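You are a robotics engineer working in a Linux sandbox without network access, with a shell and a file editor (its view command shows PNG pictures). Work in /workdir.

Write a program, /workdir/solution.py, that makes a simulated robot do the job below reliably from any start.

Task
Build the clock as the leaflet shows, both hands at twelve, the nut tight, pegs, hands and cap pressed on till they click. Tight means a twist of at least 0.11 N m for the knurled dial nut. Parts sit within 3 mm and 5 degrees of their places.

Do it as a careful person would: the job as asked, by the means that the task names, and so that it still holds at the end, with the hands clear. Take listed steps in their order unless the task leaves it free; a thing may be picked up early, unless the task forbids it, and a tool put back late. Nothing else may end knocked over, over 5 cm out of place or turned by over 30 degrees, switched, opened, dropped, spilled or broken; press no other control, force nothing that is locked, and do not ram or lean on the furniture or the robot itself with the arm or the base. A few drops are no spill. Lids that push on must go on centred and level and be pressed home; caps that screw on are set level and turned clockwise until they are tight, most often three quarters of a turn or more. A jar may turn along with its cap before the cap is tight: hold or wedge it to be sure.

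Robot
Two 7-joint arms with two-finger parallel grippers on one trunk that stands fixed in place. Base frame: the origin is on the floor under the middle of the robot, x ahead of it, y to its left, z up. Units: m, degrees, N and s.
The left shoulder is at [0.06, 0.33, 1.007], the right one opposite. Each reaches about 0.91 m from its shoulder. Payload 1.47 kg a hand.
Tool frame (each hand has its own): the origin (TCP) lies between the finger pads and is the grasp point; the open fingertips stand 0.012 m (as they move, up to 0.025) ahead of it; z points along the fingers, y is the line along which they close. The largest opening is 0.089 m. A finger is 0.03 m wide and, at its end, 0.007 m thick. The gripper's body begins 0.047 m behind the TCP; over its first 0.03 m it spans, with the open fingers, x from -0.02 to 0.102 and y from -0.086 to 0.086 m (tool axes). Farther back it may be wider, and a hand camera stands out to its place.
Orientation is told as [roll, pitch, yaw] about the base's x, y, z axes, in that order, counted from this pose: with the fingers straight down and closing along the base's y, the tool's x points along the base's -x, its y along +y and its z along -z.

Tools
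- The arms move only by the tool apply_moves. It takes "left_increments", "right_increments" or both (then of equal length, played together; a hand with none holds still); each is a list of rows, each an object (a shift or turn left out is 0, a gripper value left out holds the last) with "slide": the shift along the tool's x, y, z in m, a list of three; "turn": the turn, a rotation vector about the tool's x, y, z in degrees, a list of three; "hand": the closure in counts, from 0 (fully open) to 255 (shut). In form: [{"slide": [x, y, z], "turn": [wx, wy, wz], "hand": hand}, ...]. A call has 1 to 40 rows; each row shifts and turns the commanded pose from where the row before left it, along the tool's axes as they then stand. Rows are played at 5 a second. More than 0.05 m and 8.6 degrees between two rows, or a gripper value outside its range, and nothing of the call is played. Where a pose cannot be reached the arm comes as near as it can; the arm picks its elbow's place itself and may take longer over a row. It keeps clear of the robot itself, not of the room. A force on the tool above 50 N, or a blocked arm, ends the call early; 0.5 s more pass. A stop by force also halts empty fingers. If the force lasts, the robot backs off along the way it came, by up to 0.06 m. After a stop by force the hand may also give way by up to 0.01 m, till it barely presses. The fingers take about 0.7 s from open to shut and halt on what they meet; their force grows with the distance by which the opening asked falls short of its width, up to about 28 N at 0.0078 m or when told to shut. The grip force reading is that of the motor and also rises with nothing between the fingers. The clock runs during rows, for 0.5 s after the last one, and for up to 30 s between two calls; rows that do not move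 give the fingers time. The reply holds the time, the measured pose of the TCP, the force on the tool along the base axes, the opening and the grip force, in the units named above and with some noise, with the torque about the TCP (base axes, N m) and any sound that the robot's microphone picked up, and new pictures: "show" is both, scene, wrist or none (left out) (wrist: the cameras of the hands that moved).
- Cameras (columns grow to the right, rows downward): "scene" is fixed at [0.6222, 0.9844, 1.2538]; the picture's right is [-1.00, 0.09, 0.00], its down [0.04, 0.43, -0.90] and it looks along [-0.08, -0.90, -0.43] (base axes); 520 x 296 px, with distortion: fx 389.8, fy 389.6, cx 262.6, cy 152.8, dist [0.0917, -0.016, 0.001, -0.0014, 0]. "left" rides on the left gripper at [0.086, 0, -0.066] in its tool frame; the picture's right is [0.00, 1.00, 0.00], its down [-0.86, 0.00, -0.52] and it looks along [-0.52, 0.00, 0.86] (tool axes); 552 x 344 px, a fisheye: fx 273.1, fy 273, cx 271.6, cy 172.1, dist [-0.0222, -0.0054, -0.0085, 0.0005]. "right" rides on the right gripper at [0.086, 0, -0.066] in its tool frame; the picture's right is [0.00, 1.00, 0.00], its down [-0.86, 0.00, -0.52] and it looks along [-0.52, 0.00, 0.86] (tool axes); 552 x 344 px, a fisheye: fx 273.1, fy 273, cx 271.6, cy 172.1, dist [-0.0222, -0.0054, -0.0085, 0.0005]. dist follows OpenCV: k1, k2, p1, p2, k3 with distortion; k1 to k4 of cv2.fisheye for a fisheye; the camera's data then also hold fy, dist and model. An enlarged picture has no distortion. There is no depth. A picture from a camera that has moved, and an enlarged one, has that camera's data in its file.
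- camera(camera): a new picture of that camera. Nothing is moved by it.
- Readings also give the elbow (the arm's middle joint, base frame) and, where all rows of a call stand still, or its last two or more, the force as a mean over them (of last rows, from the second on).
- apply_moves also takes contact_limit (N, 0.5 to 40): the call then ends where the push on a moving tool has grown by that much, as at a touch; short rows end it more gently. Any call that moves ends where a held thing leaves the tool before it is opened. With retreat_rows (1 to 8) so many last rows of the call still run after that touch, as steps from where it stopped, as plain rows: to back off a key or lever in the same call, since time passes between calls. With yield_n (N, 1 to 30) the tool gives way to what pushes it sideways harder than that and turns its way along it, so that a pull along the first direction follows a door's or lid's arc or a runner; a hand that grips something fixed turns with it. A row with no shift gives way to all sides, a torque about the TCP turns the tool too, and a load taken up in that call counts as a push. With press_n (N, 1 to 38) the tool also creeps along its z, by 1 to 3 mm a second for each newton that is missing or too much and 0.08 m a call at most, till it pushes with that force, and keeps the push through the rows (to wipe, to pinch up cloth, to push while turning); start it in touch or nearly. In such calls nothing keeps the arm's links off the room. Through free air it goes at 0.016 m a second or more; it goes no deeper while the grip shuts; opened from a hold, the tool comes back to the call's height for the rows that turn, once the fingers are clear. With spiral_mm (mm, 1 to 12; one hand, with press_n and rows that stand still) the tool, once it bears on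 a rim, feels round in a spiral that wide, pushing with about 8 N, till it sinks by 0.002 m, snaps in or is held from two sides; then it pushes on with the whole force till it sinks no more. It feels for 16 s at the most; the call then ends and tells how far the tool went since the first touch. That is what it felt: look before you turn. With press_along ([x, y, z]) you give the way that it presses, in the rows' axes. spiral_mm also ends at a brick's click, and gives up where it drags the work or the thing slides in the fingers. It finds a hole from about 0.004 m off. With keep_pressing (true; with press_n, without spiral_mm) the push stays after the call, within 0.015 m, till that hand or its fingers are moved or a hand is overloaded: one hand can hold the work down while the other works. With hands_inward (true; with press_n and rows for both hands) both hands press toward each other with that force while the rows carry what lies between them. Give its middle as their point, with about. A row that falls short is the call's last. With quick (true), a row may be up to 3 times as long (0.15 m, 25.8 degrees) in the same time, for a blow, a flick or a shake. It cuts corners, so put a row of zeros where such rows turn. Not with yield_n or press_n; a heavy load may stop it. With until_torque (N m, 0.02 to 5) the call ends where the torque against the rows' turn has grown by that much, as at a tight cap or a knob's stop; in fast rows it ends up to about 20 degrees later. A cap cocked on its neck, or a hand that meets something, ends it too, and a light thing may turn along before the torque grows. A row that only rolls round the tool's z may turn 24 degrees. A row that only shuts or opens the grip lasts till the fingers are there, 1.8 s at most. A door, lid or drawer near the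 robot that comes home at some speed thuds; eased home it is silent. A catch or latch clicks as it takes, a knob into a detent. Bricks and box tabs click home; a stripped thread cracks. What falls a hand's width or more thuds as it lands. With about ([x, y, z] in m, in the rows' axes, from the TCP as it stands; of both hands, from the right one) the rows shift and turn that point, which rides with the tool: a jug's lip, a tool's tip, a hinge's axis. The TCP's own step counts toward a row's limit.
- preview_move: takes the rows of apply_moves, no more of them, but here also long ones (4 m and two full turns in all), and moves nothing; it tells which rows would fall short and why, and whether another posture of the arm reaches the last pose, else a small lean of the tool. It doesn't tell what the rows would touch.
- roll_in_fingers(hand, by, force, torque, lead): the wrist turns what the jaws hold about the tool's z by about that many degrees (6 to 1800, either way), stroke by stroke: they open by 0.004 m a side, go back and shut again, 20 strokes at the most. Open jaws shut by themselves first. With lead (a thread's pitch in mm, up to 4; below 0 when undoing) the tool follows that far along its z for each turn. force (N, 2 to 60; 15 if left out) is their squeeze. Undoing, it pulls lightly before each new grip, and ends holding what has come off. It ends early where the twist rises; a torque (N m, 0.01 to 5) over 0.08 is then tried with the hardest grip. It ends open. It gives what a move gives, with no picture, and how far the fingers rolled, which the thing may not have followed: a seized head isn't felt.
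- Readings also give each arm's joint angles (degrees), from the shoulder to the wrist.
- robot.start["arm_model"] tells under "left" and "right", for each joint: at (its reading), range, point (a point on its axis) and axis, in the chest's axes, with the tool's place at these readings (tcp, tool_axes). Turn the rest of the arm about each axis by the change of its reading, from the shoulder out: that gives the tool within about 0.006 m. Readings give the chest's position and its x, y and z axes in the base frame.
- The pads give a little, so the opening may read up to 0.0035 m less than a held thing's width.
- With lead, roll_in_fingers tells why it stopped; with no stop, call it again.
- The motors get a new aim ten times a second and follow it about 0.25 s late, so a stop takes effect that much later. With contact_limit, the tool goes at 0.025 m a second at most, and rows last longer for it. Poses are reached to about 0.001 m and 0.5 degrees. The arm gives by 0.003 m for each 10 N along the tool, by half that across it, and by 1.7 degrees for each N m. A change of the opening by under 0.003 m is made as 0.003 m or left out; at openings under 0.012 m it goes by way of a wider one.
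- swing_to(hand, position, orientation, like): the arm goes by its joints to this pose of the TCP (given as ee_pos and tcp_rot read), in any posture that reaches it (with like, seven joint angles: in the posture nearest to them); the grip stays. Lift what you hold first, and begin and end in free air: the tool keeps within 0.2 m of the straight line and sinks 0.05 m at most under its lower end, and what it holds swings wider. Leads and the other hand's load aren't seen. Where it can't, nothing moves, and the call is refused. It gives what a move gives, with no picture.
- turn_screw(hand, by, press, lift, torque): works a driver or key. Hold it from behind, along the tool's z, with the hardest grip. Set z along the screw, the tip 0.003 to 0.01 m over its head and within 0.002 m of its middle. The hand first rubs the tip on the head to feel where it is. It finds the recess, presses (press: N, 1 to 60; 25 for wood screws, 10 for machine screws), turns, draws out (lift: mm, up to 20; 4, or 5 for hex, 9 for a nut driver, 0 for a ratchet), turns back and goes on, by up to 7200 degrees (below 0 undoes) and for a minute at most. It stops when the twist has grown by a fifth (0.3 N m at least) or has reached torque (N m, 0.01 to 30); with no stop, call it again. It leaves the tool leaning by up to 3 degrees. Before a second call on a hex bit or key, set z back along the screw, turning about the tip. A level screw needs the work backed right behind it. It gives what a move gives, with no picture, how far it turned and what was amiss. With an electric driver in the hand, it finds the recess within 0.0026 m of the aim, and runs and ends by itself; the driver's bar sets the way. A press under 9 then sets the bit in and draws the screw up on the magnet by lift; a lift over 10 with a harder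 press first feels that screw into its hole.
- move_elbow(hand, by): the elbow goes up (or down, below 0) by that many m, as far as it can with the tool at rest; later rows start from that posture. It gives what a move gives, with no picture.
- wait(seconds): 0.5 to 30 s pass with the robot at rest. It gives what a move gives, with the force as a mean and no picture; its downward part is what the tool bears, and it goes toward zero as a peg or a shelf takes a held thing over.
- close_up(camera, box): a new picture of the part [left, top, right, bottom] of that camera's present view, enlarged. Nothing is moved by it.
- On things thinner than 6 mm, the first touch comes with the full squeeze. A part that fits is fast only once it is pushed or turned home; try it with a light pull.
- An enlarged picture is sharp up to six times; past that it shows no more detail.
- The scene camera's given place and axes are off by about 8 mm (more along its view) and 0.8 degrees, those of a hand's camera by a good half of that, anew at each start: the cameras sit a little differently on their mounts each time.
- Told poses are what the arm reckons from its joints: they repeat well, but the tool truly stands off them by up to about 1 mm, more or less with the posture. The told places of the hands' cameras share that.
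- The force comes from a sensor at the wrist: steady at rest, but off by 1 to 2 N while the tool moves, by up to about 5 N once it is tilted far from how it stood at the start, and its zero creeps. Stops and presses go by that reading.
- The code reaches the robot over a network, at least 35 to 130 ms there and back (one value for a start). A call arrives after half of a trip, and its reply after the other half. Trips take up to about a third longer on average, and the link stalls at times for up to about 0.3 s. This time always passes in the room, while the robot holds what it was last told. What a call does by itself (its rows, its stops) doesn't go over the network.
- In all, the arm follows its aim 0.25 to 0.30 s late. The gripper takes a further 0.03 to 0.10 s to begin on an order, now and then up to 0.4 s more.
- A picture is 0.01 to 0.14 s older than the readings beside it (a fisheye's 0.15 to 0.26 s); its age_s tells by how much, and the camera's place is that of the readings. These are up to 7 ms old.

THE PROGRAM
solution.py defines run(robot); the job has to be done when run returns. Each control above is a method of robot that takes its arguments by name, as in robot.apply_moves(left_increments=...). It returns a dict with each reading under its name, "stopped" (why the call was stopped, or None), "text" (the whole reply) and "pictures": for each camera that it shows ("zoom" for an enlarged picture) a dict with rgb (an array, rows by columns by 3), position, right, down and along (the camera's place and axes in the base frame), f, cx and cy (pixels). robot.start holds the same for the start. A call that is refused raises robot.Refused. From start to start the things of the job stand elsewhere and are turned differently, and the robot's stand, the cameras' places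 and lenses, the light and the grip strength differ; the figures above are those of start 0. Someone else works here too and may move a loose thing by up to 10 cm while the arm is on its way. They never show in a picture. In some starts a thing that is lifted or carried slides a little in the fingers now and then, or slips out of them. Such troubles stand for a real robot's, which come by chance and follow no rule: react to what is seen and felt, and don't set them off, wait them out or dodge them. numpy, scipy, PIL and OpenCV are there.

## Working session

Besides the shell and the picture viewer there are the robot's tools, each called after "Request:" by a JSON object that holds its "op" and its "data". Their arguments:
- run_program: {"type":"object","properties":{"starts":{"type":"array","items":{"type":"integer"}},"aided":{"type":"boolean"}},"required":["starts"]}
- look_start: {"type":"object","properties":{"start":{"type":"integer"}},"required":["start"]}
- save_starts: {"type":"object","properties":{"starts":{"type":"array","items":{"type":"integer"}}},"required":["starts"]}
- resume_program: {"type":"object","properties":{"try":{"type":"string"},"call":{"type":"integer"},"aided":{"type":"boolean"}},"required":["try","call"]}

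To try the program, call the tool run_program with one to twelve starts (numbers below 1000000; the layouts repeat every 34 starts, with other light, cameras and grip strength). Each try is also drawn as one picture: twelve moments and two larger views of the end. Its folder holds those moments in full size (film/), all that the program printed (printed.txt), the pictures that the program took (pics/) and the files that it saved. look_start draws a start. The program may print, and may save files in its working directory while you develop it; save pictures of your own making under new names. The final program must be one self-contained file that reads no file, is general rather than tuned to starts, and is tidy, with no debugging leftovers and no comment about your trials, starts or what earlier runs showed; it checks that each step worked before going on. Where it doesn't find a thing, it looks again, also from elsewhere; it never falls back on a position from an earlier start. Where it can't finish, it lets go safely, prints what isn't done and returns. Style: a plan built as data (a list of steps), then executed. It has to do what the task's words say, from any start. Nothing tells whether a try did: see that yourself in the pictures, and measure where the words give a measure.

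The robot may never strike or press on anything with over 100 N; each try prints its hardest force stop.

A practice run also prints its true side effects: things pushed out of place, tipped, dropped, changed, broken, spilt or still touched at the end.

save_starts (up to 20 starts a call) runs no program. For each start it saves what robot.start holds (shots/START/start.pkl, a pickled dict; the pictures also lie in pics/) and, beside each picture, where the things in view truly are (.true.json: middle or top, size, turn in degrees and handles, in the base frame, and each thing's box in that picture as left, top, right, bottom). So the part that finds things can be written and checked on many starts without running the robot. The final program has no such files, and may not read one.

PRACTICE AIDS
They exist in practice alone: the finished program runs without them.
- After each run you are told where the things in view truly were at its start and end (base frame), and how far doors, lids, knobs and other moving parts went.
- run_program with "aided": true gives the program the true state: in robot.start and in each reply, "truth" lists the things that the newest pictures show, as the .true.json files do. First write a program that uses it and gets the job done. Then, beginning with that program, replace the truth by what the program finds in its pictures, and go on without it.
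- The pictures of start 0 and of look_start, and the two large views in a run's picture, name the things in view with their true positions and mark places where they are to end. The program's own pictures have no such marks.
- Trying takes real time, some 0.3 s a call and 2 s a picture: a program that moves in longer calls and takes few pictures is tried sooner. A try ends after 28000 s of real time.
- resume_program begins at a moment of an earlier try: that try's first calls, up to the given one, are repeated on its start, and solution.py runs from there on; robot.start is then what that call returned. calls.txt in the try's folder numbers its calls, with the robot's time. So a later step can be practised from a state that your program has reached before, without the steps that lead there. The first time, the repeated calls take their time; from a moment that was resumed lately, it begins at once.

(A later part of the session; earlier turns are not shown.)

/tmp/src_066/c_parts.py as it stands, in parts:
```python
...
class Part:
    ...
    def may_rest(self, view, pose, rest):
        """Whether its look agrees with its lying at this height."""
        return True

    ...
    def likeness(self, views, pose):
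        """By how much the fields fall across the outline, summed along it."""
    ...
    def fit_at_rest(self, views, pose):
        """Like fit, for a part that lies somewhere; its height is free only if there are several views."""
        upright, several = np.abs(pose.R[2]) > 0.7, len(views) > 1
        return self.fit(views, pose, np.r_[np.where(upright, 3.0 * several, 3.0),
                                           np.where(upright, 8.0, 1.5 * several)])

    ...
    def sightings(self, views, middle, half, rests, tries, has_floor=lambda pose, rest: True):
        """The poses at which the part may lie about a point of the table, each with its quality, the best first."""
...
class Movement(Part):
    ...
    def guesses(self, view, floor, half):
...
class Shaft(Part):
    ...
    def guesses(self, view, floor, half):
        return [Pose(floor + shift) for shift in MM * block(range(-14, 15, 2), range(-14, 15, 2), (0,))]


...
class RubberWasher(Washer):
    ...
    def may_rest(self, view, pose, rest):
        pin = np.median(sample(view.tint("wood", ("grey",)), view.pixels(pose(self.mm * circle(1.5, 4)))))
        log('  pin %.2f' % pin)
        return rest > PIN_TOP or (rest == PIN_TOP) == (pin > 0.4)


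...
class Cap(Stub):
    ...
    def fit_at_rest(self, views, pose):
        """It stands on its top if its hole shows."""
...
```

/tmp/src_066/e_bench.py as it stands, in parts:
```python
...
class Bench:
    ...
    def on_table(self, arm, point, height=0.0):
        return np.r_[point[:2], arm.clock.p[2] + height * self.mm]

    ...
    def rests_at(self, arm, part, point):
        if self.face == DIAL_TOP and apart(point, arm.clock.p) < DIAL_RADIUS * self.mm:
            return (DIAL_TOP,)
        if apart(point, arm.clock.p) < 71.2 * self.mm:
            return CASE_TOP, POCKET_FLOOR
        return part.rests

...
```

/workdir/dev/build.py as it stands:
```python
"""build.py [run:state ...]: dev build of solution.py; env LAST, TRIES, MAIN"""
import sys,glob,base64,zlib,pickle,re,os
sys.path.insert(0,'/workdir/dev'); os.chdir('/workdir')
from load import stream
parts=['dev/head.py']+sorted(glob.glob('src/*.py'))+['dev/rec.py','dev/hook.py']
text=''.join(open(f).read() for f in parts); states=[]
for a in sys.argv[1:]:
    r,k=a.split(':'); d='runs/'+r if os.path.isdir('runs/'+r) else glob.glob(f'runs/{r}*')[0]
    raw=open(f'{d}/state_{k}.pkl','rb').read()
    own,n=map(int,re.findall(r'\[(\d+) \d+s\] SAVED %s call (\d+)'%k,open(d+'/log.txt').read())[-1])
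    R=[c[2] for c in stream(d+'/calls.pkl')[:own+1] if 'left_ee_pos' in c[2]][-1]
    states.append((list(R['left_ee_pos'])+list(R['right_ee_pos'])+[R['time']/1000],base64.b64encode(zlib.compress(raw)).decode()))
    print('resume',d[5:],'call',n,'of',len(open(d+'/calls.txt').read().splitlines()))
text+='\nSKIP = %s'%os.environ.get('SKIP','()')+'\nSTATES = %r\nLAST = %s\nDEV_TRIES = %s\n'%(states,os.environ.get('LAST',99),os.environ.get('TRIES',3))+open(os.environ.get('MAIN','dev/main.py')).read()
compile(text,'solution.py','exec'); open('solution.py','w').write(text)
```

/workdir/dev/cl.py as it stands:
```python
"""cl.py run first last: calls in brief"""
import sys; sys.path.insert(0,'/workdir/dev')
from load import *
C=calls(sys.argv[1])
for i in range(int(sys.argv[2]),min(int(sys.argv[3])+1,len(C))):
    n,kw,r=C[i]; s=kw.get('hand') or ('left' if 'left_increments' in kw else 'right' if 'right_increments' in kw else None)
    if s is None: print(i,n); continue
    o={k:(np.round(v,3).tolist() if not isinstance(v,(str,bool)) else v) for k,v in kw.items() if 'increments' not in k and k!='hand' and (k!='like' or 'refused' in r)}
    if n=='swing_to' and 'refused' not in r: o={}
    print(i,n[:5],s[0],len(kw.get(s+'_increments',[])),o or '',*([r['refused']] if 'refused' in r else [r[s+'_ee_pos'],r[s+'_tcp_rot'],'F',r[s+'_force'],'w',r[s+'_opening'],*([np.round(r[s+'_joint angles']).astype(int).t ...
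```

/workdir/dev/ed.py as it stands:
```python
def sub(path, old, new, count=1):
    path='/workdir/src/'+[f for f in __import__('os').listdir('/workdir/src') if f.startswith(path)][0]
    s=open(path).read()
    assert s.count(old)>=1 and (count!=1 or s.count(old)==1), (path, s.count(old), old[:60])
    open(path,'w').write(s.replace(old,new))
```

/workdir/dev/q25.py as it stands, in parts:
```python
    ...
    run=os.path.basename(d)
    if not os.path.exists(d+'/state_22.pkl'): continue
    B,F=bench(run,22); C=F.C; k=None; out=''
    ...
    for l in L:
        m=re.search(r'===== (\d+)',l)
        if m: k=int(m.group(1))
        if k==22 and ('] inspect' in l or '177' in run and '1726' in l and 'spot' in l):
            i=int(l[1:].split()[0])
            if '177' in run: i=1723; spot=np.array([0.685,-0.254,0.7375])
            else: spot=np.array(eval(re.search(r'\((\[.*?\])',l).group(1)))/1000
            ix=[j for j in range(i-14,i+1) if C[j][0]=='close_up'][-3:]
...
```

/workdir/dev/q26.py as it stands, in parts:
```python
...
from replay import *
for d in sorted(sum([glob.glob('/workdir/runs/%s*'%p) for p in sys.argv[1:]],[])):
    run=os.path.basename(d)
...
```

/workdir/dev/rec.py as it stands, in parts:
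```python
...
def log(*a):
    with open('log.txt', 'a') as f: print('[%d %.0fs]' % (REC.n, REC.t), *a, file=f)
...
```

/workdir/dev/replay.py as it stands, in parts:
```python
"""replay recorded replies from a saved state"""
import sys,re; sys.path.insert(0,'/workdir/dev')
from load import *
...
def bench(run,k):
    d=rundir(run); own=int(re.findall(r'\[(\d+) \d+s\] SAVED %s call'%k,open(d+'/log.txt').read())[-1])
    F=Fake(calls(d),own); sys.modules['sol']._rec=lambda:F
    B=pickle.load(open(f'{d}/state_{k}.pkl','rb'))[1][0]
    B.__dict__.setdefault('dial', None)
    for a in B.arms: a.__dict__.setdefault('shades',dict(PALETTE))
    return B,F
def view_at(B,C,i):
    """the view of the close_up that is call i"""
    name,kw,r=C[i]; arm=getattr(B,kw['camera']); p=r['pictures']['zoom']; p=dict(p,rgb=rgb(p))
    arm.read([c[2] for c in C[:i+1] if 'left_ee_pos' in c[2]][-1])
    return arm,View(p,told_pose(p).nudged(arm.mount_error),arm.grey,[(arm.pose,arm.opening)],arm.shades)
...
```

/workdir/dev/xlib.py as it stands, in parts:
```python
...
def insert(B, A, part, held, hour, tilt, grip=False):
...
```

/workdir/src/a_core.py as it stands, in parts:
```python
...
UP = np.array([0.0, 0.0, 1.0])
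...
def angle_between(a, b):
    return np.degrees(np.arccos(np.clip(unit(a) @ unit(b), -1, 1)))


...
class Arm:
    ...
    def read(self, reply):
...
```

```bash
cd /workdir; python - <<'EOF'
import sys; sys.path.insert(0,'/workdir/dev')
from ed import sub
sub('b','if 0.7 < width / size < 1.35','if 0.55 < width / size < 1.35')
sub('c','''        guesses = [guess for rest in rests for guess in self.guesses(views[-1], middle + rest * self.mm * UP, half)
                   if has_floor(guess, rest) and self.may_rest(views[-1], guess, rest)]
''','''        guesses = [guess for view in (views[::2] if self.glossy else views[-1:]) for rest in rests
                   for guess in self.guesses(view, middle + rest * self.mm * UP, half)
                   if has_floor(guess, rest) and self.may_rest(view, guess, rest)]
''')
sub('c','''    side, keyed, soft = "right", False, False
''','''    glossy = False                 # whether its colour may fade when it is seen from straight above
    side, keyed, soft = "right", False, False
''')
sub('c','''    name, radius, height = "cap", 6.0, 9.0
''','''    name, radius, height, glossy, contrast = "cap", 6.0, 9.0, True, 0.2
''')
EOF
cat > dev/q27.py <<'EOF'
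"""replays the cap inspections"""
import sys,time; sys.path.insert(0,'/workdir/dev')
from replay import *
for d in sorted(sum([glob.glob('/workdir/runs/%s*'%p) for p in sys.argv[1:]],[])):
    run=os.path.basename(d)
    if not os.path.exists(d+'/state_22.pkl'): continue
    B,F=bench(run,22); C=F.C; k=None; part=Cap(B.mm); n=0; out=[]
    L=open(d+'/log.txt').read().split('\n')
    if run=='066_start177': L=['===== 22','[1723 s] inspect cap ([685,-254,737.5]) tilt - - -','[1737 s] inspect cap ([685,-254,737.5]) tilt - - -']
    for l in L:
        m=re.search(r'===== (\d+)',l)
        if m: k=int(m.group(1))
        if k==22 and '] inspect' in l and n<2:
            n+=1; i=int(l[1:].split()[0]); ix=[j for j in range(i-14,i+1) if C[j][0]=='close_up'][-3:]
            av=[view_at(B,C,j) for j in ix]; arm=av[0][0]; views=[v for _,v in av]
            spot=np.array(eval(re.search(r'\((\[.*?\])',l).group(1)))/1000
            S=part.sightings(views,B.on_table(arm,spot),0.025,B.rests_at(arm,part,spot),4)[:1]
            for p,q in S:
                out.append('%s > %.0f %.2f %.0f d %.1f close %.2f'%(' '.join(l.split()[-3:]),angle_between(p.R[:,2],UP),q,part.likeness(views,p),np.linalg.norm(p.p-spot)*1000,part.fit_at_rest(views[-1:],p)[1]))
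            if not S: out.append(' '.join(l.split()[-2:])+' > none')
    print(run.replace('start',''),' | '.join(out))
EOF
python dev/q27.py 061 066
```

```text
061_147 0 0.99 29.7 > 0 0.99 30 d 0.0 close 1.00
061_148 1 0.9 27.6 > 1 0.90 28 d 0.1 close 1.00
061_149 0 0.99 25.6 > 0 0.99 26 d 0.1 close 1.00
061_150 1 0.97 18.5 > 1 0.97 18 d 0.0 close 1.00
061_151 90 0.58 25.2 > 1 0.97 26 d 6.1 close 1.00 | 89 0.89 28.0 > 89 0.86 28 d 0.2 close 0.77
061_152 1 0.96 21.1 > 1 0.96 21 d 0.0 close 1.00
061_155 1 0.89 30.5 > 1 0.89 30 d 0.0 close 1.00
061_170 1 0.94 30.2 > 1 0.94 30 d 0.0 close 1.00
066_172 2 0.89 20.4 > 2 0.89 20 d 0.1 close 1.00
066_173 2 0.97 31.6 > 2 0.97 32 d 0.0 close 1.00
066_174 2 0.98 18.0 > 1 0.97 18 d 0.1 close 1.00
066_175 2 0.97 33.0 > 2 0.97 33 d 0.1 close 1.00
066_176 1 0.96 26.6 > 1 0.96 27 d 0.0 close 1.00 | 1 0.73 25.3 > 1 0.72 25 d 0.1 close 1.00
066_177 - - - > 0 0.95 11 d 3.0 close 1.00 | - - - > 1 0.92 11 d 3.1 close 1.00
066_178 0 0.95 27.2 > 1 0.95 27 d 0.0 close 1.00 | 1 0.72 26.2 > 1 0.72 26 d 0.1 close 1.00
066_179 1 0.9 28.1 > 1 0.90 28 d 0.0 close 1.00
066_180 1 0.96 29.1 > 1 0.96 29 d 0.0 close 1.00
066_181 1 0.97 32.5 > 1 0.97 32 d 0.1 close 1.00
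066_182 1 0.95 15.8 > 1 0.95 16 d 0.1 close 1.00
066_183 2 0.96 30.4 > 2 0.96 30 d 0.0 close 1.00
```

```bash
cd /workdir; grep -H -A1 "bore down" runs/066_*/log.txt | cut -c1-260; grep -B14 -A12 "has not clicked" runs/066_start180/log.txt | grep -v "  spot" | cut -c1-220
```

```text
runs/066_start173/log.txt:[300 424s] bore down True [-2.9  0.3  4.5]
runs/066_start173/log.txt-[300 424s] press 0:-0 2:-0.1 6:0 9:0.2 10:0.2 13:0.3 16:0.5 18:1 20:1.3 22:1.4 24:1.6 27:1.7 [0.9, -0.8, -1.7] True
--
runs/066_start180/log.txt:[342 490s] bore down False [-1.3 -1.2  3.3]
runs/066_start180/log.txt-[342 490s] press 0:-0 3:0.2 6:0.3 8:0.4 10:0.5 13:0.6 16:0.8 18:1.1 20:1.2 22:1.3 25:1.9 27:2.2 [1.4, -0.2, -2.2] False
--
runs/066_start180/log.txt:[369 532s] bore down True [-4.3 -1.7  6.2]
runs/066_start180/log.txt-[369 532s] press 0:-0 3:0.3 5:0.3 8:0.5 10:0.6 12:0.7 15:0.9 17:1.6 19:1.4 21:1.8 24:2 27:2.1 [0.3, -0.1, -2.1] True
[276 388s] in hand [0.0, 0.1, 0.0] [ 0.1 -1.4  0. ] 0.99
[281 397s] meet [589.8, -225.2, 842.8] [-0.5, -1.0, 0.1] 0.96 tilt 45 [ -28.5   35.7   15.8  112.2   70.3   68.7 -175.3] [ 25.7  63.2   3.6  72.  -76.8 -48.5  13.2]
[283 400s] taken [-0.1, 0.1, 0.2] w 12.4 [-2.2 -2.4 -1.2]
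[289 410s] REFUSED swing_to it found no way there; nothing moved
[293 416s] hole [[0.3, -0.4, 0.0]]
[294 416s] in hand [-0.1, 0.0, -0.1] [-0.2 -0.2  0. ] 0.72
[296 420s] face -0.9
[302 427s] feel [0.0, 0.0, 0.0] [-0.9, 0.3, 9.6] through 10.5
[314 445s] press 0:-0 3:0.5 4:1.1 6:1.3 7:2.1 8:2.5 9:5.1 11:5.2 13:6 15:6.2 17:6.6 19:6.8 21:7 [0.4, 0.5, -7.0] False
[321 454s] clock left [-0.3, -0.1, 0.0] 0.84
[322 454s] sits ([1.2, 0.2, 1.3], [0.0, -0.0, -0.4]) 0.55 27.5
[330 471s] fingertips tilt 16 height 3.2
[342 490s] bore down False [-1.3 -1.2  3.3]
[342 490s] press 0:-0 3:0.2 6:0.3 8:0.4 10:0.5 13:0.6 16:0.8 18:1.1 20:1.2 22:1.3 25:1.9 27:2.2 [1.4, -0.2, -2.2] False
[344 494s] TROUBLE the orange peg has not clicked
[351 502s] clock right [-0.6, -0.1, 0.0] 1.11
[352 502s] sits ([1.1, -0.1, 2.6], [-0.0, -0.0, -0.2]) 0.79 24.7
[357 512s] fingertips tilt 16 height 3.2
[369 532s] bore down True [-4.3 -1.7  6.2]
[369 532s] press 0:-0 3:0.3 5:0.3 8:0.5 10:0.6 12:0.7 15:0.9 17:1.6 19:1.4 21:1.8 24:2 27:2.1 [0.3, -0.1, -2.1] True
[374 539s] clock right [-0.1, -0.1, 0.0] 1.1
[375 539s] sits ([-0.2, -0.4, 4.0], [0.0, -0.0, -0.5]) 0.52 28.3
[375 539s] ===== 7 press an orange peg in at 3 cpu 18
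[375 539s] SAVED 7 call 375
```

```bash
cd /workdir; python dev/cl.py 066_start180 339 343 | cut -c1-250; python dev/final.py | tail -3; cp solution.py /tmp/final_067.py; TRIES=12 python dev/build.py
```

```text
339 apply r 4  [0.7936, -0.1008, 0.8078] [0.0, 17.4, -162.3] F [1.2, 0.2, 23.2] w 0.0 
340 apply r 4  [0.7948, -0.1007, 0.8073] [0.1, 17.6, -162.3] F [2.6, -0.5, 25.6] w 0.0 
341 apply r 4  [0.7954, -0.1009, 0.807] [0.0, 17.9, -162.3] F [2.9, -0.1, 27.9] w 0.0 
342 apply r 13 {'press_n': 35, 'press_along': [-0.566, 0.001, 0.824]} [0.7948, -0.1011, 0.8089] [0.0, 18.5, -162.4] F [-1.3, -1.2, 3.3] w 0.0 stopped in row 13 (right hand): the arm was blocke
343 apply r 7  [0.8039, -0.0985, 0.8389] [0.0, 18.6, -162.3] F [-0.2, -0.7, -0.1] w 0.0 
never read []
undefined set()
solution.py 2452 lines
```

Request:
{"op": "run_program", "data": {"starts": [177,184,185,186,187,188,189,204,205,206,207,208]}}

```text
start 177: the program ran to its end; ended at 3275 s after 2501 calls; force stops 0; side effects: ck nut on the floor; picture: runs/067_start177/film.png
truly, at the start (base frame, m): clock case middle [0.673, 0.002, 0.746], turned -87.0 degrees; clock movement middle [0.574, 0.254, 0.762], turned -90.0 degrees; printed clock dial middle [0.708, 0.328, 0.77], turned -90.0 degrees; rubber washer middle [0.564, 0.338, 0.745], turned -90.0 degrees; brass washer middle [0.564, 0.407, 0.745], turned -90.0 degrees; teal hour peg middle [0.55, -0.251, 0.749], turned -91.0 degrees; teal hour peg middle [0.529, -0.318, 0.742], turned -140.0 degrees; orange hour peg middle [0.601, -0.252, 0.749], turned -91.0 degrees; teal hour peg middle [0.572, -0.106, 0.737], turned -158.0 degrees; teal hour peg middle [0.504, -0.099, 0.737], turned -5.0 degrees; orange hour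 peg middle [0.652, -0.106, 0.737], turned -147.0 degrees; teal hour peg middle [0.603, -0.206, 0.749], turned -91.0 degrees; teal hour peg middle [0.6, -0.298, 0.749], turned -91.0 degrees; orange hour peg middle [0.651, -0.3, 0.749], turned -91.0 degrees; teal hour peg middle [0.653, -0.207, 0.749], turned -91.0 degrees; teal hour peg middle [0.636, -0.272, 0.742], turned -133.0 degrees
truly, at the end (base frame, m): clock case middle [0.667, 0.002, 0.746], turned -86.0 degrees; clock movement middle [0.654, 0.001, 0.763], turned -85.0 degrees; printed clock dial middle [0.649, 0.001, 0.756], turned -86.0 degrees; rubber washer middle [0.649, 0.001, 0.753], turned -118.0 degrees; brass washer middle [0.649, 0.0, 0.758], turned -126.0 degrees; teal hour peg middle [0.623, -0.053, 0.756], turned -73.0 degrees; teal hour peg middle [0.674, 0.054, 0.757], turned -5.0 degrees; orange hour peg middle [0.59, -0.004, 0.756], turned -67.0 degrees; teal hour peg middle [0.615, 0.05, 0.756], turned -6.0 degrees; teal hour peg middle [0.698, 0.034, 0.756], turned -104.0 degrees; orange hour peg middle [0.708, 0.005, 0.756], turned -18.0 degrees; teal hour peg middle [0.6, -0.033, 0.757], turned -72.0 degrees; teal hour peg middle [0.702, -0.025, 0.757], turned -71.0 degrees; orange hour peg middle [0.653, -0.058, 0.756], turned -67.0 degrees; teal hour peg middle [0.682, -0.048, 0.756], turned -77.0 degrees; teal hour peg middle [0.595, 0.026, 0.757], turned -12.0 degrees
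  trouble: the teal peg has moved
  trouble: stopped in row 10 (right hand): the held thing left the tool; the commanded pose is now the measured one
  trouble: the nut is not in the fingers
  trouble: the nut is not in the fingers
  trouble: no nut is found
  trouble: the nut is not in the fingers
  trouble: no nut is found
  trouble: the nut is not in the fingers
  trouble: no nut is found
  trouble: the nut is not in the fingers
  trouble: no nut is found
  trouble: the nut is not in the fingers
  trouble: no nut is found
  trouble: the nut is not in the fingers
FAILED 19 screw the nut tight

start 184: the program ran to its end; ended at 2312 s after 1675 calls; force stops 0; side effects: none; picture: runs/067_start184/film.png
truly, at the start (base frame, m): clock case middle [0.67, -0.062, 0.747], turned -89.0 degrees; clock movement middle [0.573, 0.189, 0.765], turned -156.0 degrees; printed clock dial middle [0.721, 0.286, 0.772], turned -89.0 degrees; rubber washer middle [0.574, 0.294, 0.746], turned -89.0 degrees; brass washer middle [0.573, 0.365, 0.746], turned -89.0 degrees; teal hour peg middle [0.504, -0.315, 0.743], turned 37.0 degrees; teal hour peg middle [0.514, -0.38, 0.743], turned -1.0 degrees; orange hour peg middle [0.556, -0.331, 0.743], turned 7.0 degrees; teal hour peg middle [0.537, -0.162, 0.737], turned -157.0 degrees; teal hour peg middle [0.474, -0.225, 0.737], turned -167.0 degrees; orange hour peg middle [0.605, -0.184, 0.747], turned -132.0 degrees; teal hour peg middle [0.558, -0.28, 0.743], turned 110.0 degrees; teal hour peg middle [0.569, -0.357, 0.749], turned -94.0 degrees; orange hour peg middle [0.622, -0.393, 0.743], turned 88.0 degrees; teal hour peg middle [0.648, -0.287, 0.743], turned -19.0 degrees; teal hour peg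 middle [0.624, -0.314, 0.749], turned -94.0 degrees
truly, at the end (base frame, m): clock case middle [0.665, -0.061, 0.747], turned -87.0 degrees; clock movement middle [0.652, -0.062, 0.764], turned -88.0 degrees; printed clock dial middle [0.647, -0.063, 0.757], turned -87.0 degrees; rubber washer middle [0.647, -0.062, 0.754], turned -114.0 degrees; brass washer middle [0.646, -0.062, 0.759], turned -162.0 degrees; teal hour peg middle [0.614, -0.011, 0.757], turned -19.0 degrees; teal hour peg middle [0.596, -0.095, 0.757], turned -24.0 degrees; orange hour peg middle [0.65, -0.123, 0.757], turned -50.0 degrees; teal hour peg middle [0.593, -0.034, 0.757], turned -17.0 degrees; teal hour peg middle [0.675, -0.009, 0.757], turned -28.0 degrees; orange hour peg middle [0.586, -0.065, 0.757], turned -44.0 degrees; teal hour peg middle [0.698, -0.03, 0.757], turned -34.0 degrees; teal hour peg middle [0.619, -0.116, 0.757], turned -72.0 degrees; orange hour peg middle [0.707, -0.059, 0.757], turned -17.0 degrees; teal hour peg middle [0.701, -0.09, 0.757], turned -43.0 degrees; teal hour peg middle [0.679, -0.113, 0.757], turned -76.0 degrees
  trouble: the movement has moved
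built

start 185: the program ran to its end; ended at 2243 s after 1617 calls; force stops 0; side effects: none; picture: runs/067_start185/film.png
truly, at the start (base frame, m): clock case middle [0.721, -0.071, 0.747], turned -92.0 degrees; clock movement middle [0.618, 0.189, 0.763], turned -80.0 degrees; printed clock dial middle [0.737, 0.284, 0.771], turned -80.0 degrees; rubber washer middle [0.594, 0.269, 0.746], turned -80.0 degrees; brass washer middle [0.582, 0.338, 0.746], turned -80.0 degrees; teal hour peg middle [0.561, -0.339, 0.743], turned -49.0 degrees; teal hour peg middle [0.567, -0.428, 0.743], turned 179.0 degrees; orange hour peg middle [0.628, -0.345, 0.75], turned -92.0 degrees; teal hour peg middle [0.557, -0.191, 0.738], turned 36.0 degrees; teal hour peg middle [0.599, -0.225, 0.743], turned 85.0 degrees; orange hour peg middle [0.652, -0.24, 0.743], turned 152.0 degrees; teal hour peg middle [0.629, -0.299, 0.75], turned -92.0 degrees; teal hour peg middle [0.617, -0.387, 0.743], turned -4.0 degrees; orange hour peg middle [0.677, -0.393, 0.75], turned -92.0 degrees; teal hour peg middle [0.678, -0.347, 0.75], turned -92.0 degrees; orange hour peg middle [0.598, -0.299, 0.743], turned -89.0 degrees
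truly, at the end (base frame, m): clock case middle [0.713, -0.072, 0.747], turned -94.0 degrees; clock movement middle [0.701, -0.071, 0.764], turned -94.0 degrees; printed clock dial middle [0.695, -0.071, 0.757], turned -94.0 degrees; rubber washer middle [0.696, -0.071, 0.754], turned -108.0 degrees; brass washer middle [0.695, -0.071, 0.759], turned -111.0 degrees; teal hour peg middle [0.729, -0.022, 0.757], turned -129.0 degrees; teal hour peg middle [0.662, -0.12, 0.757], turned -157.0 degrees; orange hour peg middle [0.691, -0.13, 0.757], turned -74.0 degrees; teal hour peg middle [0.749, -0.045, 0.757], turned -28.0 degrees; teal hour peg middle [0.67, -0.018, 0.758], turned 156.0 degrees; orange hour peg middle [0.636, -0.066, 0.757], turned -47.0 degrees; teal hour peg middle [0.642, -0.097, 0.757], turned -74.0 degrees; teal hour peg middle [0.647, -0.038, 0.757], turned -20.0 degrees; orange hour peg middle [0.755, -0.075, 0.757], turned -67.0 degrees; teal hour peg middle [0.744, -0.104, 0.757], turned -79.0 degrees; teal hour peg middle [0.721, -0.124, 0.757], turned -76.0 degrees
built

start 186: the program ran to its end; ended at 2917 s after 2038 calls; force stops 0; side effects: none; picture: runs/067_start186/film.png
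truly, at the start (base frame, m): clock case middle [0.652, -0.013, 0.766], turned -95.0 degrees; clock movement middle [0.57, 0.253, 0.783], turned -101.0 degrees; printed clock dial middle [0.731, 0.305, 0.792], turned -101.0 degrees; rubber washer middle [0.577, 0.346, 0.765], turned -101.0 degrees; brass washer middle [0.592, 0.422, 0.764], turned -101.0 degrees; teal hour peg middle [0.521, -0.307, 0.761], turned 45.0 degrees; teal hour peg middle [0.532, -0.35, 0.761], turned -18.0 degrees; orange hour peg middle [0.577, -0.303, 0.761], turned 17.0 degrees; teal hour peg middle [0.595, -0.145, 0.762], turned -117.0 degrees; teal hour peg middle [0.531, -0.173, 0.768], turned -95.0 degrees; orange hour peg middle [0.662, -0.185, 0.761], turned -42.0 degrees; teal hour peg middle [0.583, -0.228, 0.768], turned -95.0 degrees; teal hour peg middle [0.566, -0.342, 0.761], turned -95.0 degrees; orange hour peg middle [0.617, -0.333, 0.761], turned 144.0 degrees; teal hour peg middle [0.62, -0.231, 0.761], turned 46.0 degrees; teal hour peg middle [0.616, -0.274, 0.761], turned -39.0 degrees
truly, at the end (base frame, m): clock case middle [0.646, -0.011, 0.766], turned -95.0 degrees; clock movement middle [0.632, -0.009, 0.784], turned -95.0 degrees; printed clock dial middle [0.626, -0.009, 0.776], turned -95.0 degrees; rubber washer middle [0.627, -0.009, 0.773], turned -130.0 degrees; brass washer middle [0.626, -0.009, 0.779], turned -142.0 degrees; teal hour peg middle [0.599, 0.051, 0.777], turned 49.0 degrees; teal hour peg middle [0.567, -0.037, 0.777], turned -90.0 degrees; orange hour peg middle [0.692, -0.015, 0.776], turned -18.0 degrees; teal hour peg middle [0.588, -0.063, 0.777], turned 178.0 degrees; teal hour peg middle [0.686, 0.018, 0.777], turned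 -85.0 degrees; orange hour peg middle [0.62, -0.075, 0.777], turned -24.0 degrees; teal hour peg middle [0.68, -0.047, 0.777], turned -80.0 degrees; teal hour peg middle [0.665, 0.045, 0.777], turned -36.0 degrees; orange hour peg middle [0.561, -0.003, 0.777], turned -23.0 degrees; teal hour peg middle [0.654, -0.069, 0.777], turned -158.0 degrees; teal hour peg middle [0.573, 0.029, 0.777], turned -41.0 degrees
  trouble: stopped (left hand): the held thing left the tool; the commanded pose is now the measured one
  trouble: stopped in row 1 (left hand): the held thing left the tool; the commanded pose is now the measured one
  trouble: stopped in row 4 (right hand): the held thing left the tool; the commanded pose is now the measured one
  trouble: the teal peg is not in the fingers
  trouble: the teal peg is not in the fingers
  trouble: the teal peg has moved
built

start 187: the program ran to its end; ended at 2096 s after 1564 calls; force stops 0; side effects: none; picture: runs/067_start187/film.png
truly, at the start (base frame, m): clock case middle [0.666, -0.025, 0.753], turned -89.0 degrees; clock movement middle [0.556, 0.261, 0.77], turned -96.0 degrees; printed clock dial middle [0.713, 0.329, 0.78], turned -96.0 degrees; rubber washer middle [0.554, 0.355, 0.752], turned -96.0 degrees; brass washer middle [0.562, 0.432, 0.752], turned -96.0 degrees; teal hour peg middle [0.501, -0.261, 0.756], turned -98.0 degrees; teal hour peg middle [0.494, -0.312, 0.756], turned -98.0 degrees; orange hour peg middle [0.533, -0.289, 0.748], turned -3.0 degrees; teal hour peg middle [0.615, -0.147, 0.748], turned -80.0 degrees; teal hour peg middle [0.524, -0.135, 0.748], turned -104.0 degrees; orange hour peg middle [0.628, -0.174, 0.756], turned -98.0 degrees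; teal hour peg middle [0.542, -0.221, 0.748], turned -85.0 degrees; teal hour peg middle [0.56, -0.336, 0.748], turned -81.0 degrees; orange hour peg middle [0.606, -0.328, 0.756], turned -98.0 degrees; teal hour peg middle [0.621, -0.225, 0.756], turned -98.0 degrees; teal hour peg middle [0.614, -0.276, 0.756], turned -98.0 degrees
truly, at the end (base frame, m): clock case middle [0.661, -0.025, 0.753], turned -90.0 degrees; clock movement middle [0.647, -0.025, 0.772], turned -90.0 degrees; printed clock dial middle [0.641, -0.026, 0.763], turned -90.0 degrees; rubber washer middle [0.641, -0.025, 0.76], turned -139.0 degrees; brass washer middle [0.64, -0.025, 0.766], turned -143.0 degrees; teal hour peg middle [0.608, -0.082, 0.764], turned -84.0 degrees; teal hour peg middle [0.584, -0.058, 0.764], turned -71.0 degrees; orange hour peg middle [0.575, -0.025, 0.764], turned -24.0 degrees; teal hour peg middle [0.584, 0.008, 0.764], turned -20.0 degrees; teal hour peg middle [0.699, 0.008, 0.764], turned -84.0 degrees; orange hour peg middle [0.641, -0.091, 0.764], turned -92.0 degrees; teal hour peg middle [0.608, 0.032, 0.764], turned -38.0 degrees; teal hour peg middle [0.674, 0.032, 0.764], turned -14.0 degrees; orange hour peg middle [0.707, -0.025, 0.764], turned -73.0 degrees; teal hour peg middle [0.674, -0.082, 0.764], turned -86.0 degrees; teal hour peg middle [0.699, -0.058, 0.764], turned -80.0 degrees
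built

start 188: the program ran to its end; ended at 2567 s after 1755 calls; force stops 0; side effects: none; picture: runs/067_start188/film.png
truly, at the start (base frame, m): clock case middle [0.653, 0.027, 0.767], turned -87.0 degrees; clock movement middle [0.538, 0.245, 0.785], turned -85.0 degrees; printed clock dial middle [0.684, 0.344, 0.795], turned -85.0 degrees; rubber washer middle [0.518, 0.34, 0.766], turned -85.0 degrees; brass washer middle [0.511, 0.42, 0.765], turned -85.0 degrees; teal hour peg middle [0.508, -0.224, 0.762], turned 39.0 degrees; teal hour peg middle [0.516, -0.288, 0.762], turned 120.0 degrees; orange hour peg middle [0.588, -0.221, 0.762], turned 25.0 degrees; teal hour peg middle [0.592, -0.135, 0.769], turned -91.0 degrees; teal hour peg middle [0.533, -0.113, 0.762], turned 51.0 degrees; orange hour peg middle [0.625, -0.103, 0.763], turned -47.0 degrees; teal hour peg middle [0.591, -0.188, 0.769], turned -91.0 degrees; teal hour peg middle [0.578, -0.282, 0.762], turned -74.0 degrees; orange hour peg middle [0.672, -0.338, 0.762], turned 5.0 degrees; teal hour peg middle [0.65, -0.189, 0.769], turned -91.0 degrees; teal hour peg middle [0.634, -0.222, 0.762], turned 57.0 degrees
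truly, at the end (base frame, m): clock case middle [0.65, 0.027, 0.767], turned -86.0 degrees; clock movement middle [0.635, 0.026, 0.786], turned -87.0 degrees; printed clock dial middle [0.629, 0.026, 0.777], turned -86.0 degrees; rubber washer middle [0.629, 0.025, 0.774], turned -102.0 degrees; brass washer middle [0.628, 0.026, 0.78], turned -123.0 degrees; teal hour peg middle [0.659, 0.087, 0.778], turned 40.0 degrees; teal hour peg middle [0.686, 0.064, 0.778], turned 70.0 degrees; orange hour peg middle [0.697, 0.031, 0.778], turned -14.0 degrees; teal hour peg middle [0.572, -0.012, 0.778], turned -84.0 degrees; teal hour peg middle [0.568, 0.056, 0.778], turned -36.0 degrees; orange hour peg middle [0.625, 0.094, 0.778], turned -11.0 degrees; teal hour peg middle [0.667, -0.031, 0.778], turned -85.0 degrees; teal hour peg middle [0.591, 0.083, 0.778], turned -92.0 degrees; orange hour peg middle [0.634, -0.042, 0.778], turned -44.0 degrees; teal hour peg middle [0.69, -0.004, 0.778], turned -79.0 degrees; teal hour peg middle [0.599, -0.035, 0.778], turned -7.0 degrees
  trouble: something is in the way of the orange peg
  trouble: the orange peg is not in the fingers
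  trouble: the fingers hold more than the teal peg
built

start 189: the program ran to its end; ended at 2671 s after 1842 calls; force stops 0; side effects: none; picture: runs/067_start189/film.png
truly, at the start (base frame, m): clock case middle [0.694, 0.12, 0.757], turned -83.0 degrees; clock movement middle [0.569, 0.393, 0.773], turned -95.0 degrees; printed clock dial middle [0.711, 0.457, 0.782], turned -95.0 degrees; rubber washer middle [0.566, 0.479, 0.756], turned -95.0 degrees; brass washer middle [0.572, 0.549, 0.756], turned -95.0 degrees; teal hour peg middle [0.585, -0.208, 0.753], turned 82.0 degrees; teal hour peg middle [0.591, -0.249, 0.753], turned 92.0 degrees; orange hour peg middle [0.686, -0.191, 0.753], turned 121.0 degrees; teal hour peg middle [0.645, -0.032, 0.758], turned -87.0 degrees; teal hour peg middle [0.592, -0.07, 0.76], turned -86.0 degrees; orange hour peg middle [0.707, -0.009, 0.747], turned -120.0 degrees; teal hour peg middle [0.648, -0.114, 0.76], turned -86.0 degrees; teal hour peg middle [0.645, -0.242, 0.753], turned 93.0 degrees; orange hour peg middle [0.748, -0.259, 0.753], turned 123.0 degrees; teal hour peg middle [0.7, -0.11, 0.76], turned -86.0 degrees; teal hour peg middle [0.703, -0.157, 0.76], turned -86.0 degrees
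truly, at the end (base frame, m): clock case middle [0.688, 0.119, 0.757], turned -84.0 degrees; clock movement middle [0.676, 0.118, 0.774], turned -84.0 degrees; printed clock dial middle [0.669, 0.117, 0.767], turned -84.0 degrees; rubber washer middle [0.67, 0.117, 0.764], turned -123.0 degrees; brass washer middle [0.669, 0.117, 0.769], turned -133.0 degrees; teal hour peg middle [0.634, 0.166, 0.767], turned -1.0 degrees; teal hour peg middle [0.694, 0.173, 0.767], turned -25.0 degrees; orange hour peg middle [0.663, 0.178, 0.767], turned -25.0 degrees; teal hour peg middle [0.621, 0.082, 0.767], turned -13.0 degrees; teal hour peg middle [0.718, 0.153, 0.768], turned -76.0 degrees; orange hour peg middle [0.676, 0.057, 0.767], turned -18.0 degrees; teal hour peg middle [0.645, 0.062, 0.767], turned -71.0 degrees; teal hour peg middle [0.614, 0.142, 0.767], turned -28.0 degrees; orange hour peg middle [0.73, 0.124, 0.767], turned -29.0 degrees; teal hour peg middle [0.706, 0.069, 0.767], turned -71.0 degrees; teal hour peg middle [0.725, 0.093, 0.767], turned -70.0 degrees
  trouble: stopped in row 22 (left hand): the held thing left the tool; the commanded pose is now the measured one
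  trouble: stopped (right hand): the held thing left the tool; the commanded pose is now the measured one
  trouble: the nut is not in the fingers
  trouble: the nut is not in the fingers
  trouble: the nut is not in the fingers
  trouble: the nut is not in the fingers
  trouble: something is in the way of the nut
  trouble: the nut is not in the fingers
built

start 204: the program ran to its end; ended at 2553 s after 1813 calls; force stops 0; side effects: none; picture: runs/067_start204/film.png
truly, at the start (base frame, m): clock case middle [0.693, 0.034, 0.76], turned -89.0 degrees; clock movement middle [0.548, 0.281, 0.776], turned -90.0 degrees; printed clock dial middle [0.684, 0.358, 0.785], turned -90.0 degrees; rubber washer middle [0.537, 0.366, 0.759], turned -90.0 degrees; brass washer middle [0.537, 0.438, 0.759], turned -90.0 degrees; teal hour peg middle [0.505, -0.272, 0.75], turned -152.0 degrees; teal hour peg middle [0.547, -0.298, 0.76], turned -145.0 degrees; orange hour peg middle [0.627, -0.226, 0.762], turned -87.0 degrees; teal hour peg middle [0.622, -0.131, 0.762], turned -87.0 degrees; teal hour peg middle [0.588, -0.113, 0.756], turned -77.0 degrees; orange hour peg middle [0.693, -0.076, 0.75], turned -32.0 degrees; teal hour peg middle [0.603, -0.165, 0.756], turned -175.0 degrees; teal hour peg middle [0.63, -0.273, 0.762], turned -87.0 degrees; orange hour peg middle [0.645, -0.324, 0.756], turned -108.0 degrees; teal hour peg middle [0.692, -0.162, 0.756], turned 34.0 degrees; teal hour peg middle [0.68, -0.223, 0.762], turned -87.0 degrees
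truly, at the end (base frame, m): clock case middle [0.686, 0.037, 0.76], turned -92.0 degrees; clock movement middle [0.673, 0.037, 0.777], turned -92.0 degrees; printed clock dial middle [0.667, 0.038, 0.77], turned -92.0 degrees; rubber washer middle [0.668, 0.037, 0.767], turned -133.0 degrees; brass washer middle [0.667, 0.038, 0.772], turned -137.0 degrees; teal hour peg middle [0.721, 0.066, 0.77], turned -30.0 degrees; teal hour peg middle [0.7, 0.089, 0.77], turned -28.0 degrees; orange hour peg middle [0.666, -0.023, 0.77], turned -71.0 degrees; teal hour peg middle [0.696, -0.016, 0.771], turned -77.0 degrees; teal hour peg middle [0.639, 0.091, 0.771], turned -129.0 degrees; orange hour peg middle [0.67, 0.098, 0.77], turned -12.0 degrees; teal hour peg middle [0.616, 0.07, 0.77], turned -13.0 degrees; teal hour peg middle [0.719, 0.006, 0.771], turned -67.0 degrees; orange hour peg middle [0.607, 0.04, 0.77], turned -18.0 degrees; teal hour peg middle [0.636, -0.014, 0.77], turned -41.0 degrees; teal hour peg middle [0.614, 0.009, 0.77], turned -67.0 degrees
  trouble: the part does not sit in its place
  trouble: something is in the way of the orange peg
  trouble: something is in the way of the orange peg
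  trouble: something is in the way of the orange peg
  trouble: something is in the way of the orange peg
  trouble: something is in the way of the orange peg
built

start 205: the program ran to its end; ended at 2425 s after 1724 calls; force stops 0; side effects: none; picture: runs/067_start205/film.png
truly, at the start (base frame, m): clock case middle [0.644, -0.043, 0.757], turned -79.0 degrees; clock movement middle [0.49, 0.237, 0.773], turned -89.0 degrees; printed clock dial middle [0.625, 0.315, 0.782], turned -89.0 degrees; rubber washer middle [0.478, 0.322, 0.757], turned -89.0 degrees; brass washer middle [0.476, 0.393, 0.756], turned -89.0 degrees; teal hour peg middle [0.552, -0.304, 0.753], turned -37.0 degrees; teal hour peg middle [0.582, -0.394, 0.753], turned 147.0 degrees; orange hour peg middle [0.61, -0.311, 0.753], turned 50.0 degrees; teal hour peg middle [0.609, -0.209, 0.76], turned -83.0 degrees; teal hour peg middle [0.56, -0.16, 0.748], turned 130.0 degrees; orange hour peg middle [0.667, -0.152, 0.748], turned 39.0 degrees; teal hour peg middle [0.615, -0.256, 0.76], turned -83.0 degrees; teal hour peg middle [0.626, -0.406, 0.753], turned -97.0 degrees; orange hour peg middle [0.728, -0.349, 0.753], turned 3.0 degrees; teal hour peg middle [0.641, -0.244, 0.753], turned -12.0 degrees; teal hour peg middle [0.705, -0.307, 0.753], turned 117.0 degrees
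truly, at the end (base frame, m): clock case middle [0.637, -0.04, 0.757], turned -77.0 degrees; clock movement middle [0.625, -0.043, 0.775], turned -77.0 degrees; printed clock dial middle [0.619, -0.045, 0.767], turned -77.0 degrees; rubber washer middle [0.619, -0.044, 0.764], turned -68.0 degrees; brass washer middle [0.619, -0.044, 0.77], turned -84.0 degrees; teal hour peg middle [0.636, 0.014, 0.768], turned -36.0 degrees; teal hour peg middle [0.575, -0.085, 0.768], turned -45.0 degrees; orange hour peg middle [0.633, -0.103, 0.768], turned -24.0 degrees; teal hour peg middle [0.663, -0.002, 0.768], turned -65.0 degrees; teal hour peg middle [0.602, -0.102, 0.767], turned -35.0 degrees; orange hour peg middle [0.605, 0.015, 0.768], turned -26.0 degrees; teal hour peg middle [0.66, -0.088, 0.768], turned -66.0 degrees; teal hour peg middle [0.578, 0.0, 0.767], turned -40.0 degrees; orange hour peg middle [0.678, -0.03, 0.767], turned -39.0 degrees; teal hour peg middle [0.677, -0.061, 0.768], turned -42.0 degrees; teal hour peg middle [0.561, -0.027, 0.768], turned -37.0 degrees
built

start 206: the program ran to its end; ended at 2344 s after 1671 calls; force stops 0; side effects: none; picture: runs/067_start206/film.png
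truly, at the start (base frame, m): clock case middle [0.649, 0.151, 0.761], turned -83.0 degrees; clock movement middle [0.489, 0.358, 0.778], turned -85.0 degrees; printed clock dial middle [0.629, 0.455, 0.788], turned -85.0 degrees; rubber washer middle [0.469, 0.45, 0.76], turned -85.0 degrees; brass washer middle [0.462, 0.527, 0.76], turned -85.0 degrees; teal hour peg middle [0.572, -0.168, 0.756], turned 84.0 degrees; teal hour peg middle [0.54, -0.227, 0.756], turned 20.0 degrees; orange hour peg middle [0.605, -0.151, 0.763], turned -83.0 degrees; teal hour peg middle [0.581, -0.026, 0.756], turned -44.0 degrees; teal hour peg middle [0.481, 0.007, 0.75], turned 163.0 degrees; orange hour peg middle [0.649, -0.007, 0.757], turned -26.0 degrees; teal hour peg middle [0.593, -0.089, 0.756], turned -31.0 degrees; teal hour peg middle [0.62, -0.23, 0.756], turned -21.0 degrees; orange hour peg middle [0.668, -0.223, 0.756], turned -29.0 degrees; teal hour peg middle [0.655, -0.093, 0.763], turned -83.0 degrees; teal hour peg middle [0.645, -0.152, 0.756], turned -14.0 degrees
truly, at the end (base frame, m): clock case middle [0.644, 0.156, 0.761], turned -83.0 degrees; clock movement middle [0.63, 0.154, 0.779], turned -83.0 degrees; printed clock dial middle [0.623, 0.153, 0.771], turned -83.0 degrees; rubber washer middle [0.623, 0.153, 0.768], turned -74.0 degrees; brass washer middle [0.623, 0.153, 0.774], turned -123.0 degrees; teal hour peg middle [0.563, 0.18, 0.772], turned -27.0 degrees; teal hour peg middle [0.571, 0.114, 0.772], turned -15.0 degrees; orange hour peg middle [0.689, 0.161, 0.772], turned -64.0 degrees; teal hour peg middle [0.65, 0.214, 0.772], turned 22.0 degrees; teal hour peg middle [0.677, 0.193, 0.772], turned -12.0 degrees; orange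 hour peg middle [0.616, 0.219, 0.772], turned -46.0 degrees; teal hour peg middle [0.584, 0.206, 0.772], turned -1.0 degrees; teal hour peg middle [0.663, 0.101, 0.772], turned -32.0 degrees; orange hour peg middle [0.631, 0.088, 0.772], turned -35.0 degrees; teal hour peg middle [0.684, 0.127, 0.772], turned -68.0 degrees; teal hour peg middle [0.598, 0.093, 0.772], turned -14.0 degrees
built

start 207: the program ran to its end; ended at 2518 s after 1890 calls; force stops 0; side effects: none; picture: runs/067_start207/film.png
truly, at the start (base frame, m): clock case middle [0.73, -0.094, 0.766], turned -98.0 degrees; clock movement middle [0.661, 0.161, 0.782], turned -92.0 degrees; printed clock dial middle [0.801, 0.232, 0.791], turned -92.0 degrees; rubber washer middle [0.653, 0.247, 0.765], turned -92.0 degrees; brass washer middle [0.656, 0.318, 0.765], turned -92.0 degrees; teal hour peg middle [0.553, -0.354, 0.768], turned -95.0 degrees; teal hour peg middle [0.56, -0.417, 0.761], turned -159.0 degrees; orange hour peg middle [0.605, -0.359, 0.768], turned -95.0 degrees; teal hour peg middle [0.638, -0.258, 0.761], turned 49.0 degrees; teal hour peg middle [0.597, -0.236, 0.762], turned -43.0 degrees; orange hour peg middle [0.687, -0.273, 0.761], turned 9.0 degrees; teal hour peg middle [0.609, -0.311, 0.768], turned -95.0 degrees; teal hour peg middle [0.628, -0.393, 0.761], turned -58.0 degrees; orange hour peg middle [0.698, -0.435, 0.761], turned 22.0 degrees; teal hour peg middle [0.661, -0.316, 0.768], turned -95.0 degrees; teal hour peg middle [0.657, -0.364, 0.768], turned -95.0 degrees
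truly, at the end (base frame, m): clock case middle [0.723, -0.095, 0.766], turned -99.0 degrees; clock movement middle [0.71, -0.093, 0.783], turned -100.0 degrees; printed clock dial middle [0.704, -0.092, 0.775], turned -99.0 degrees; brass washer middle [0.704, -0.092, 0.778], turned -123.0 degrees; teal hour peg middle [0.666, -0.139, 0.776], turned -74.0 degrees; teal hour peg middle [0.683, -0.035, 0.776], turned -42.0 degrees; orange hour peg middle [0.765, -0.102, 0.776], turned -79.0 degrees; teal hour peg middle [0.743, -0.045, 0.776], turned -39.0 degrees; teal hour peg middle [0.762, -0.07, 0.776], turned -118.0 degrees; orange hour peg middle [0.644, -0.082, 0.776], turned -135.0 degrees; teal hour peg middle [0.648, -0.114, 0.777], turned -77.0 degrees; teal hour peg middle [0.657, -0.053, 0.776], turned -44.0 degrees; orange hour peg middle [0.695, -0.152, 0.776], turned -24.0 degrees; teal hour peg middle [0.726, -0.149, 0.776], turned -83.0 degrees; teal hour peg middle [0.752, -0.131, 0.776], turned -80.0 degrees; orange hour peg middle [0.714, -0.032, 0.776], turned 73.0 degrees
  trouble: the movement has moved
  trouble: the movement does not go into place
  trouble: stopped (right hand): the held thing left the tool; the commanded pose is now the measured one
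  trouble: the teal peg is not in the fingers
built

start 208: the program ran to its end; ended at 2883 s after 1966 calls; force stops 0; side effects: none; picture: runs/067_start208/film.png
truly, at the start (base frame, m): clock case middle [0.75, -0.085, 0.765], turned -95.0 degrees; clock movement middle [0.644, 0.166, 0.782], turned -90.0 degrees; printed clock dial middle [0.788, 0.247, 0.791], turned -90.0 degrees; rubber washer middle [0.632, 0.256, 0.764], turned -90.0 degrees; brass washer middle [0.632, 0.331, 0.764], turned -90.0 degrees; teal hour peg middle [0.582, -0.357, 0.768], turned -95.0 degrees; teal hour peg middle [0.582, -0.384, 0.761], turned -22.0 degrees; orange hour peg middle [0.632, -0.337, 0.761], turned -74.0 degrees; teal hour peg middle [0.631, -0.209, 0.755], turned 9.0 degrees; teal hour peg middle [0.573, -0.188, 0.755], turned -51.0 degrees; orange hour peg middle [0.677, -0.259, 0.761], turned -33.0 degrees; teal hour peg middle [0.665, -0.285, 0.761], turned -39.0 degrees; teal hour peg middle [0.609, -0.399, 0.761], turned -73.0 degrees; orange hour peg middle [0.681, -0.431, 0.761], turned 10.0 degrees; teal hour peg middle [0.718, -0.302, 0.761], turned -105.0 degrees; teal hour peg middle [0.691, -0.366, 0.768], turned -95.0 degrees
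truly, at the end (base frame, m): clock case middle [0.745, -0.082, 0.765], turned -96.0 degrees; clock movement middle [0.732, -0.08, 0.783], turned -96.0 degrees; printed clock dial middle [0.725, -0.08, 0.775], turned -96.0 degrees; rubber washer middle [0.726, -0.079, 0.772], turned -89.0 degrees; brass washer middle [0.725, -0.08, 0.778], turned -119.0 degrees; teal hour peg middle [0.752, -0.138, 0.776], turned 1.0 degrees; teal hour peg middle [0.674, -0.043, 0.776], turned -42.0 degrees; orange hour peg middle [0.662, -0.074, 0.776], turned -24.0 degrees; teal hour peg middle [0.763, -0.028, 0.776], turned -12.0 degrees; teal hour peg middle [0.784, -0.054, 0.776], turned 73.0 degrees; orange hour peg middle [0.732, -0.016, 0.776], turned -37.0 degrees; teal hour peg middle [0.7, -0.022, 0.776], turned -39.0 degrees; teal hour peg middle [0.668, -0.106, 0.776], turned -68.0 degrees; orange hour peg middle [0.79, -0.086, 0.776], turned -41.0 degrees; teal hour peg middle [0.689, -0.132, 0.776], turned -49.0 degrees; teal hour peg middle [0.778, -0.117, 0.777], turned -73.0 degrees
  trouble: the movement has moved
  trouble: something is in the way of the orange peg
  trouble: something is in the way of the orange peg
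  trouble: stopped in row 3 (right hand): the held thing left the tool; the commanded pose is now the measured one
built
```

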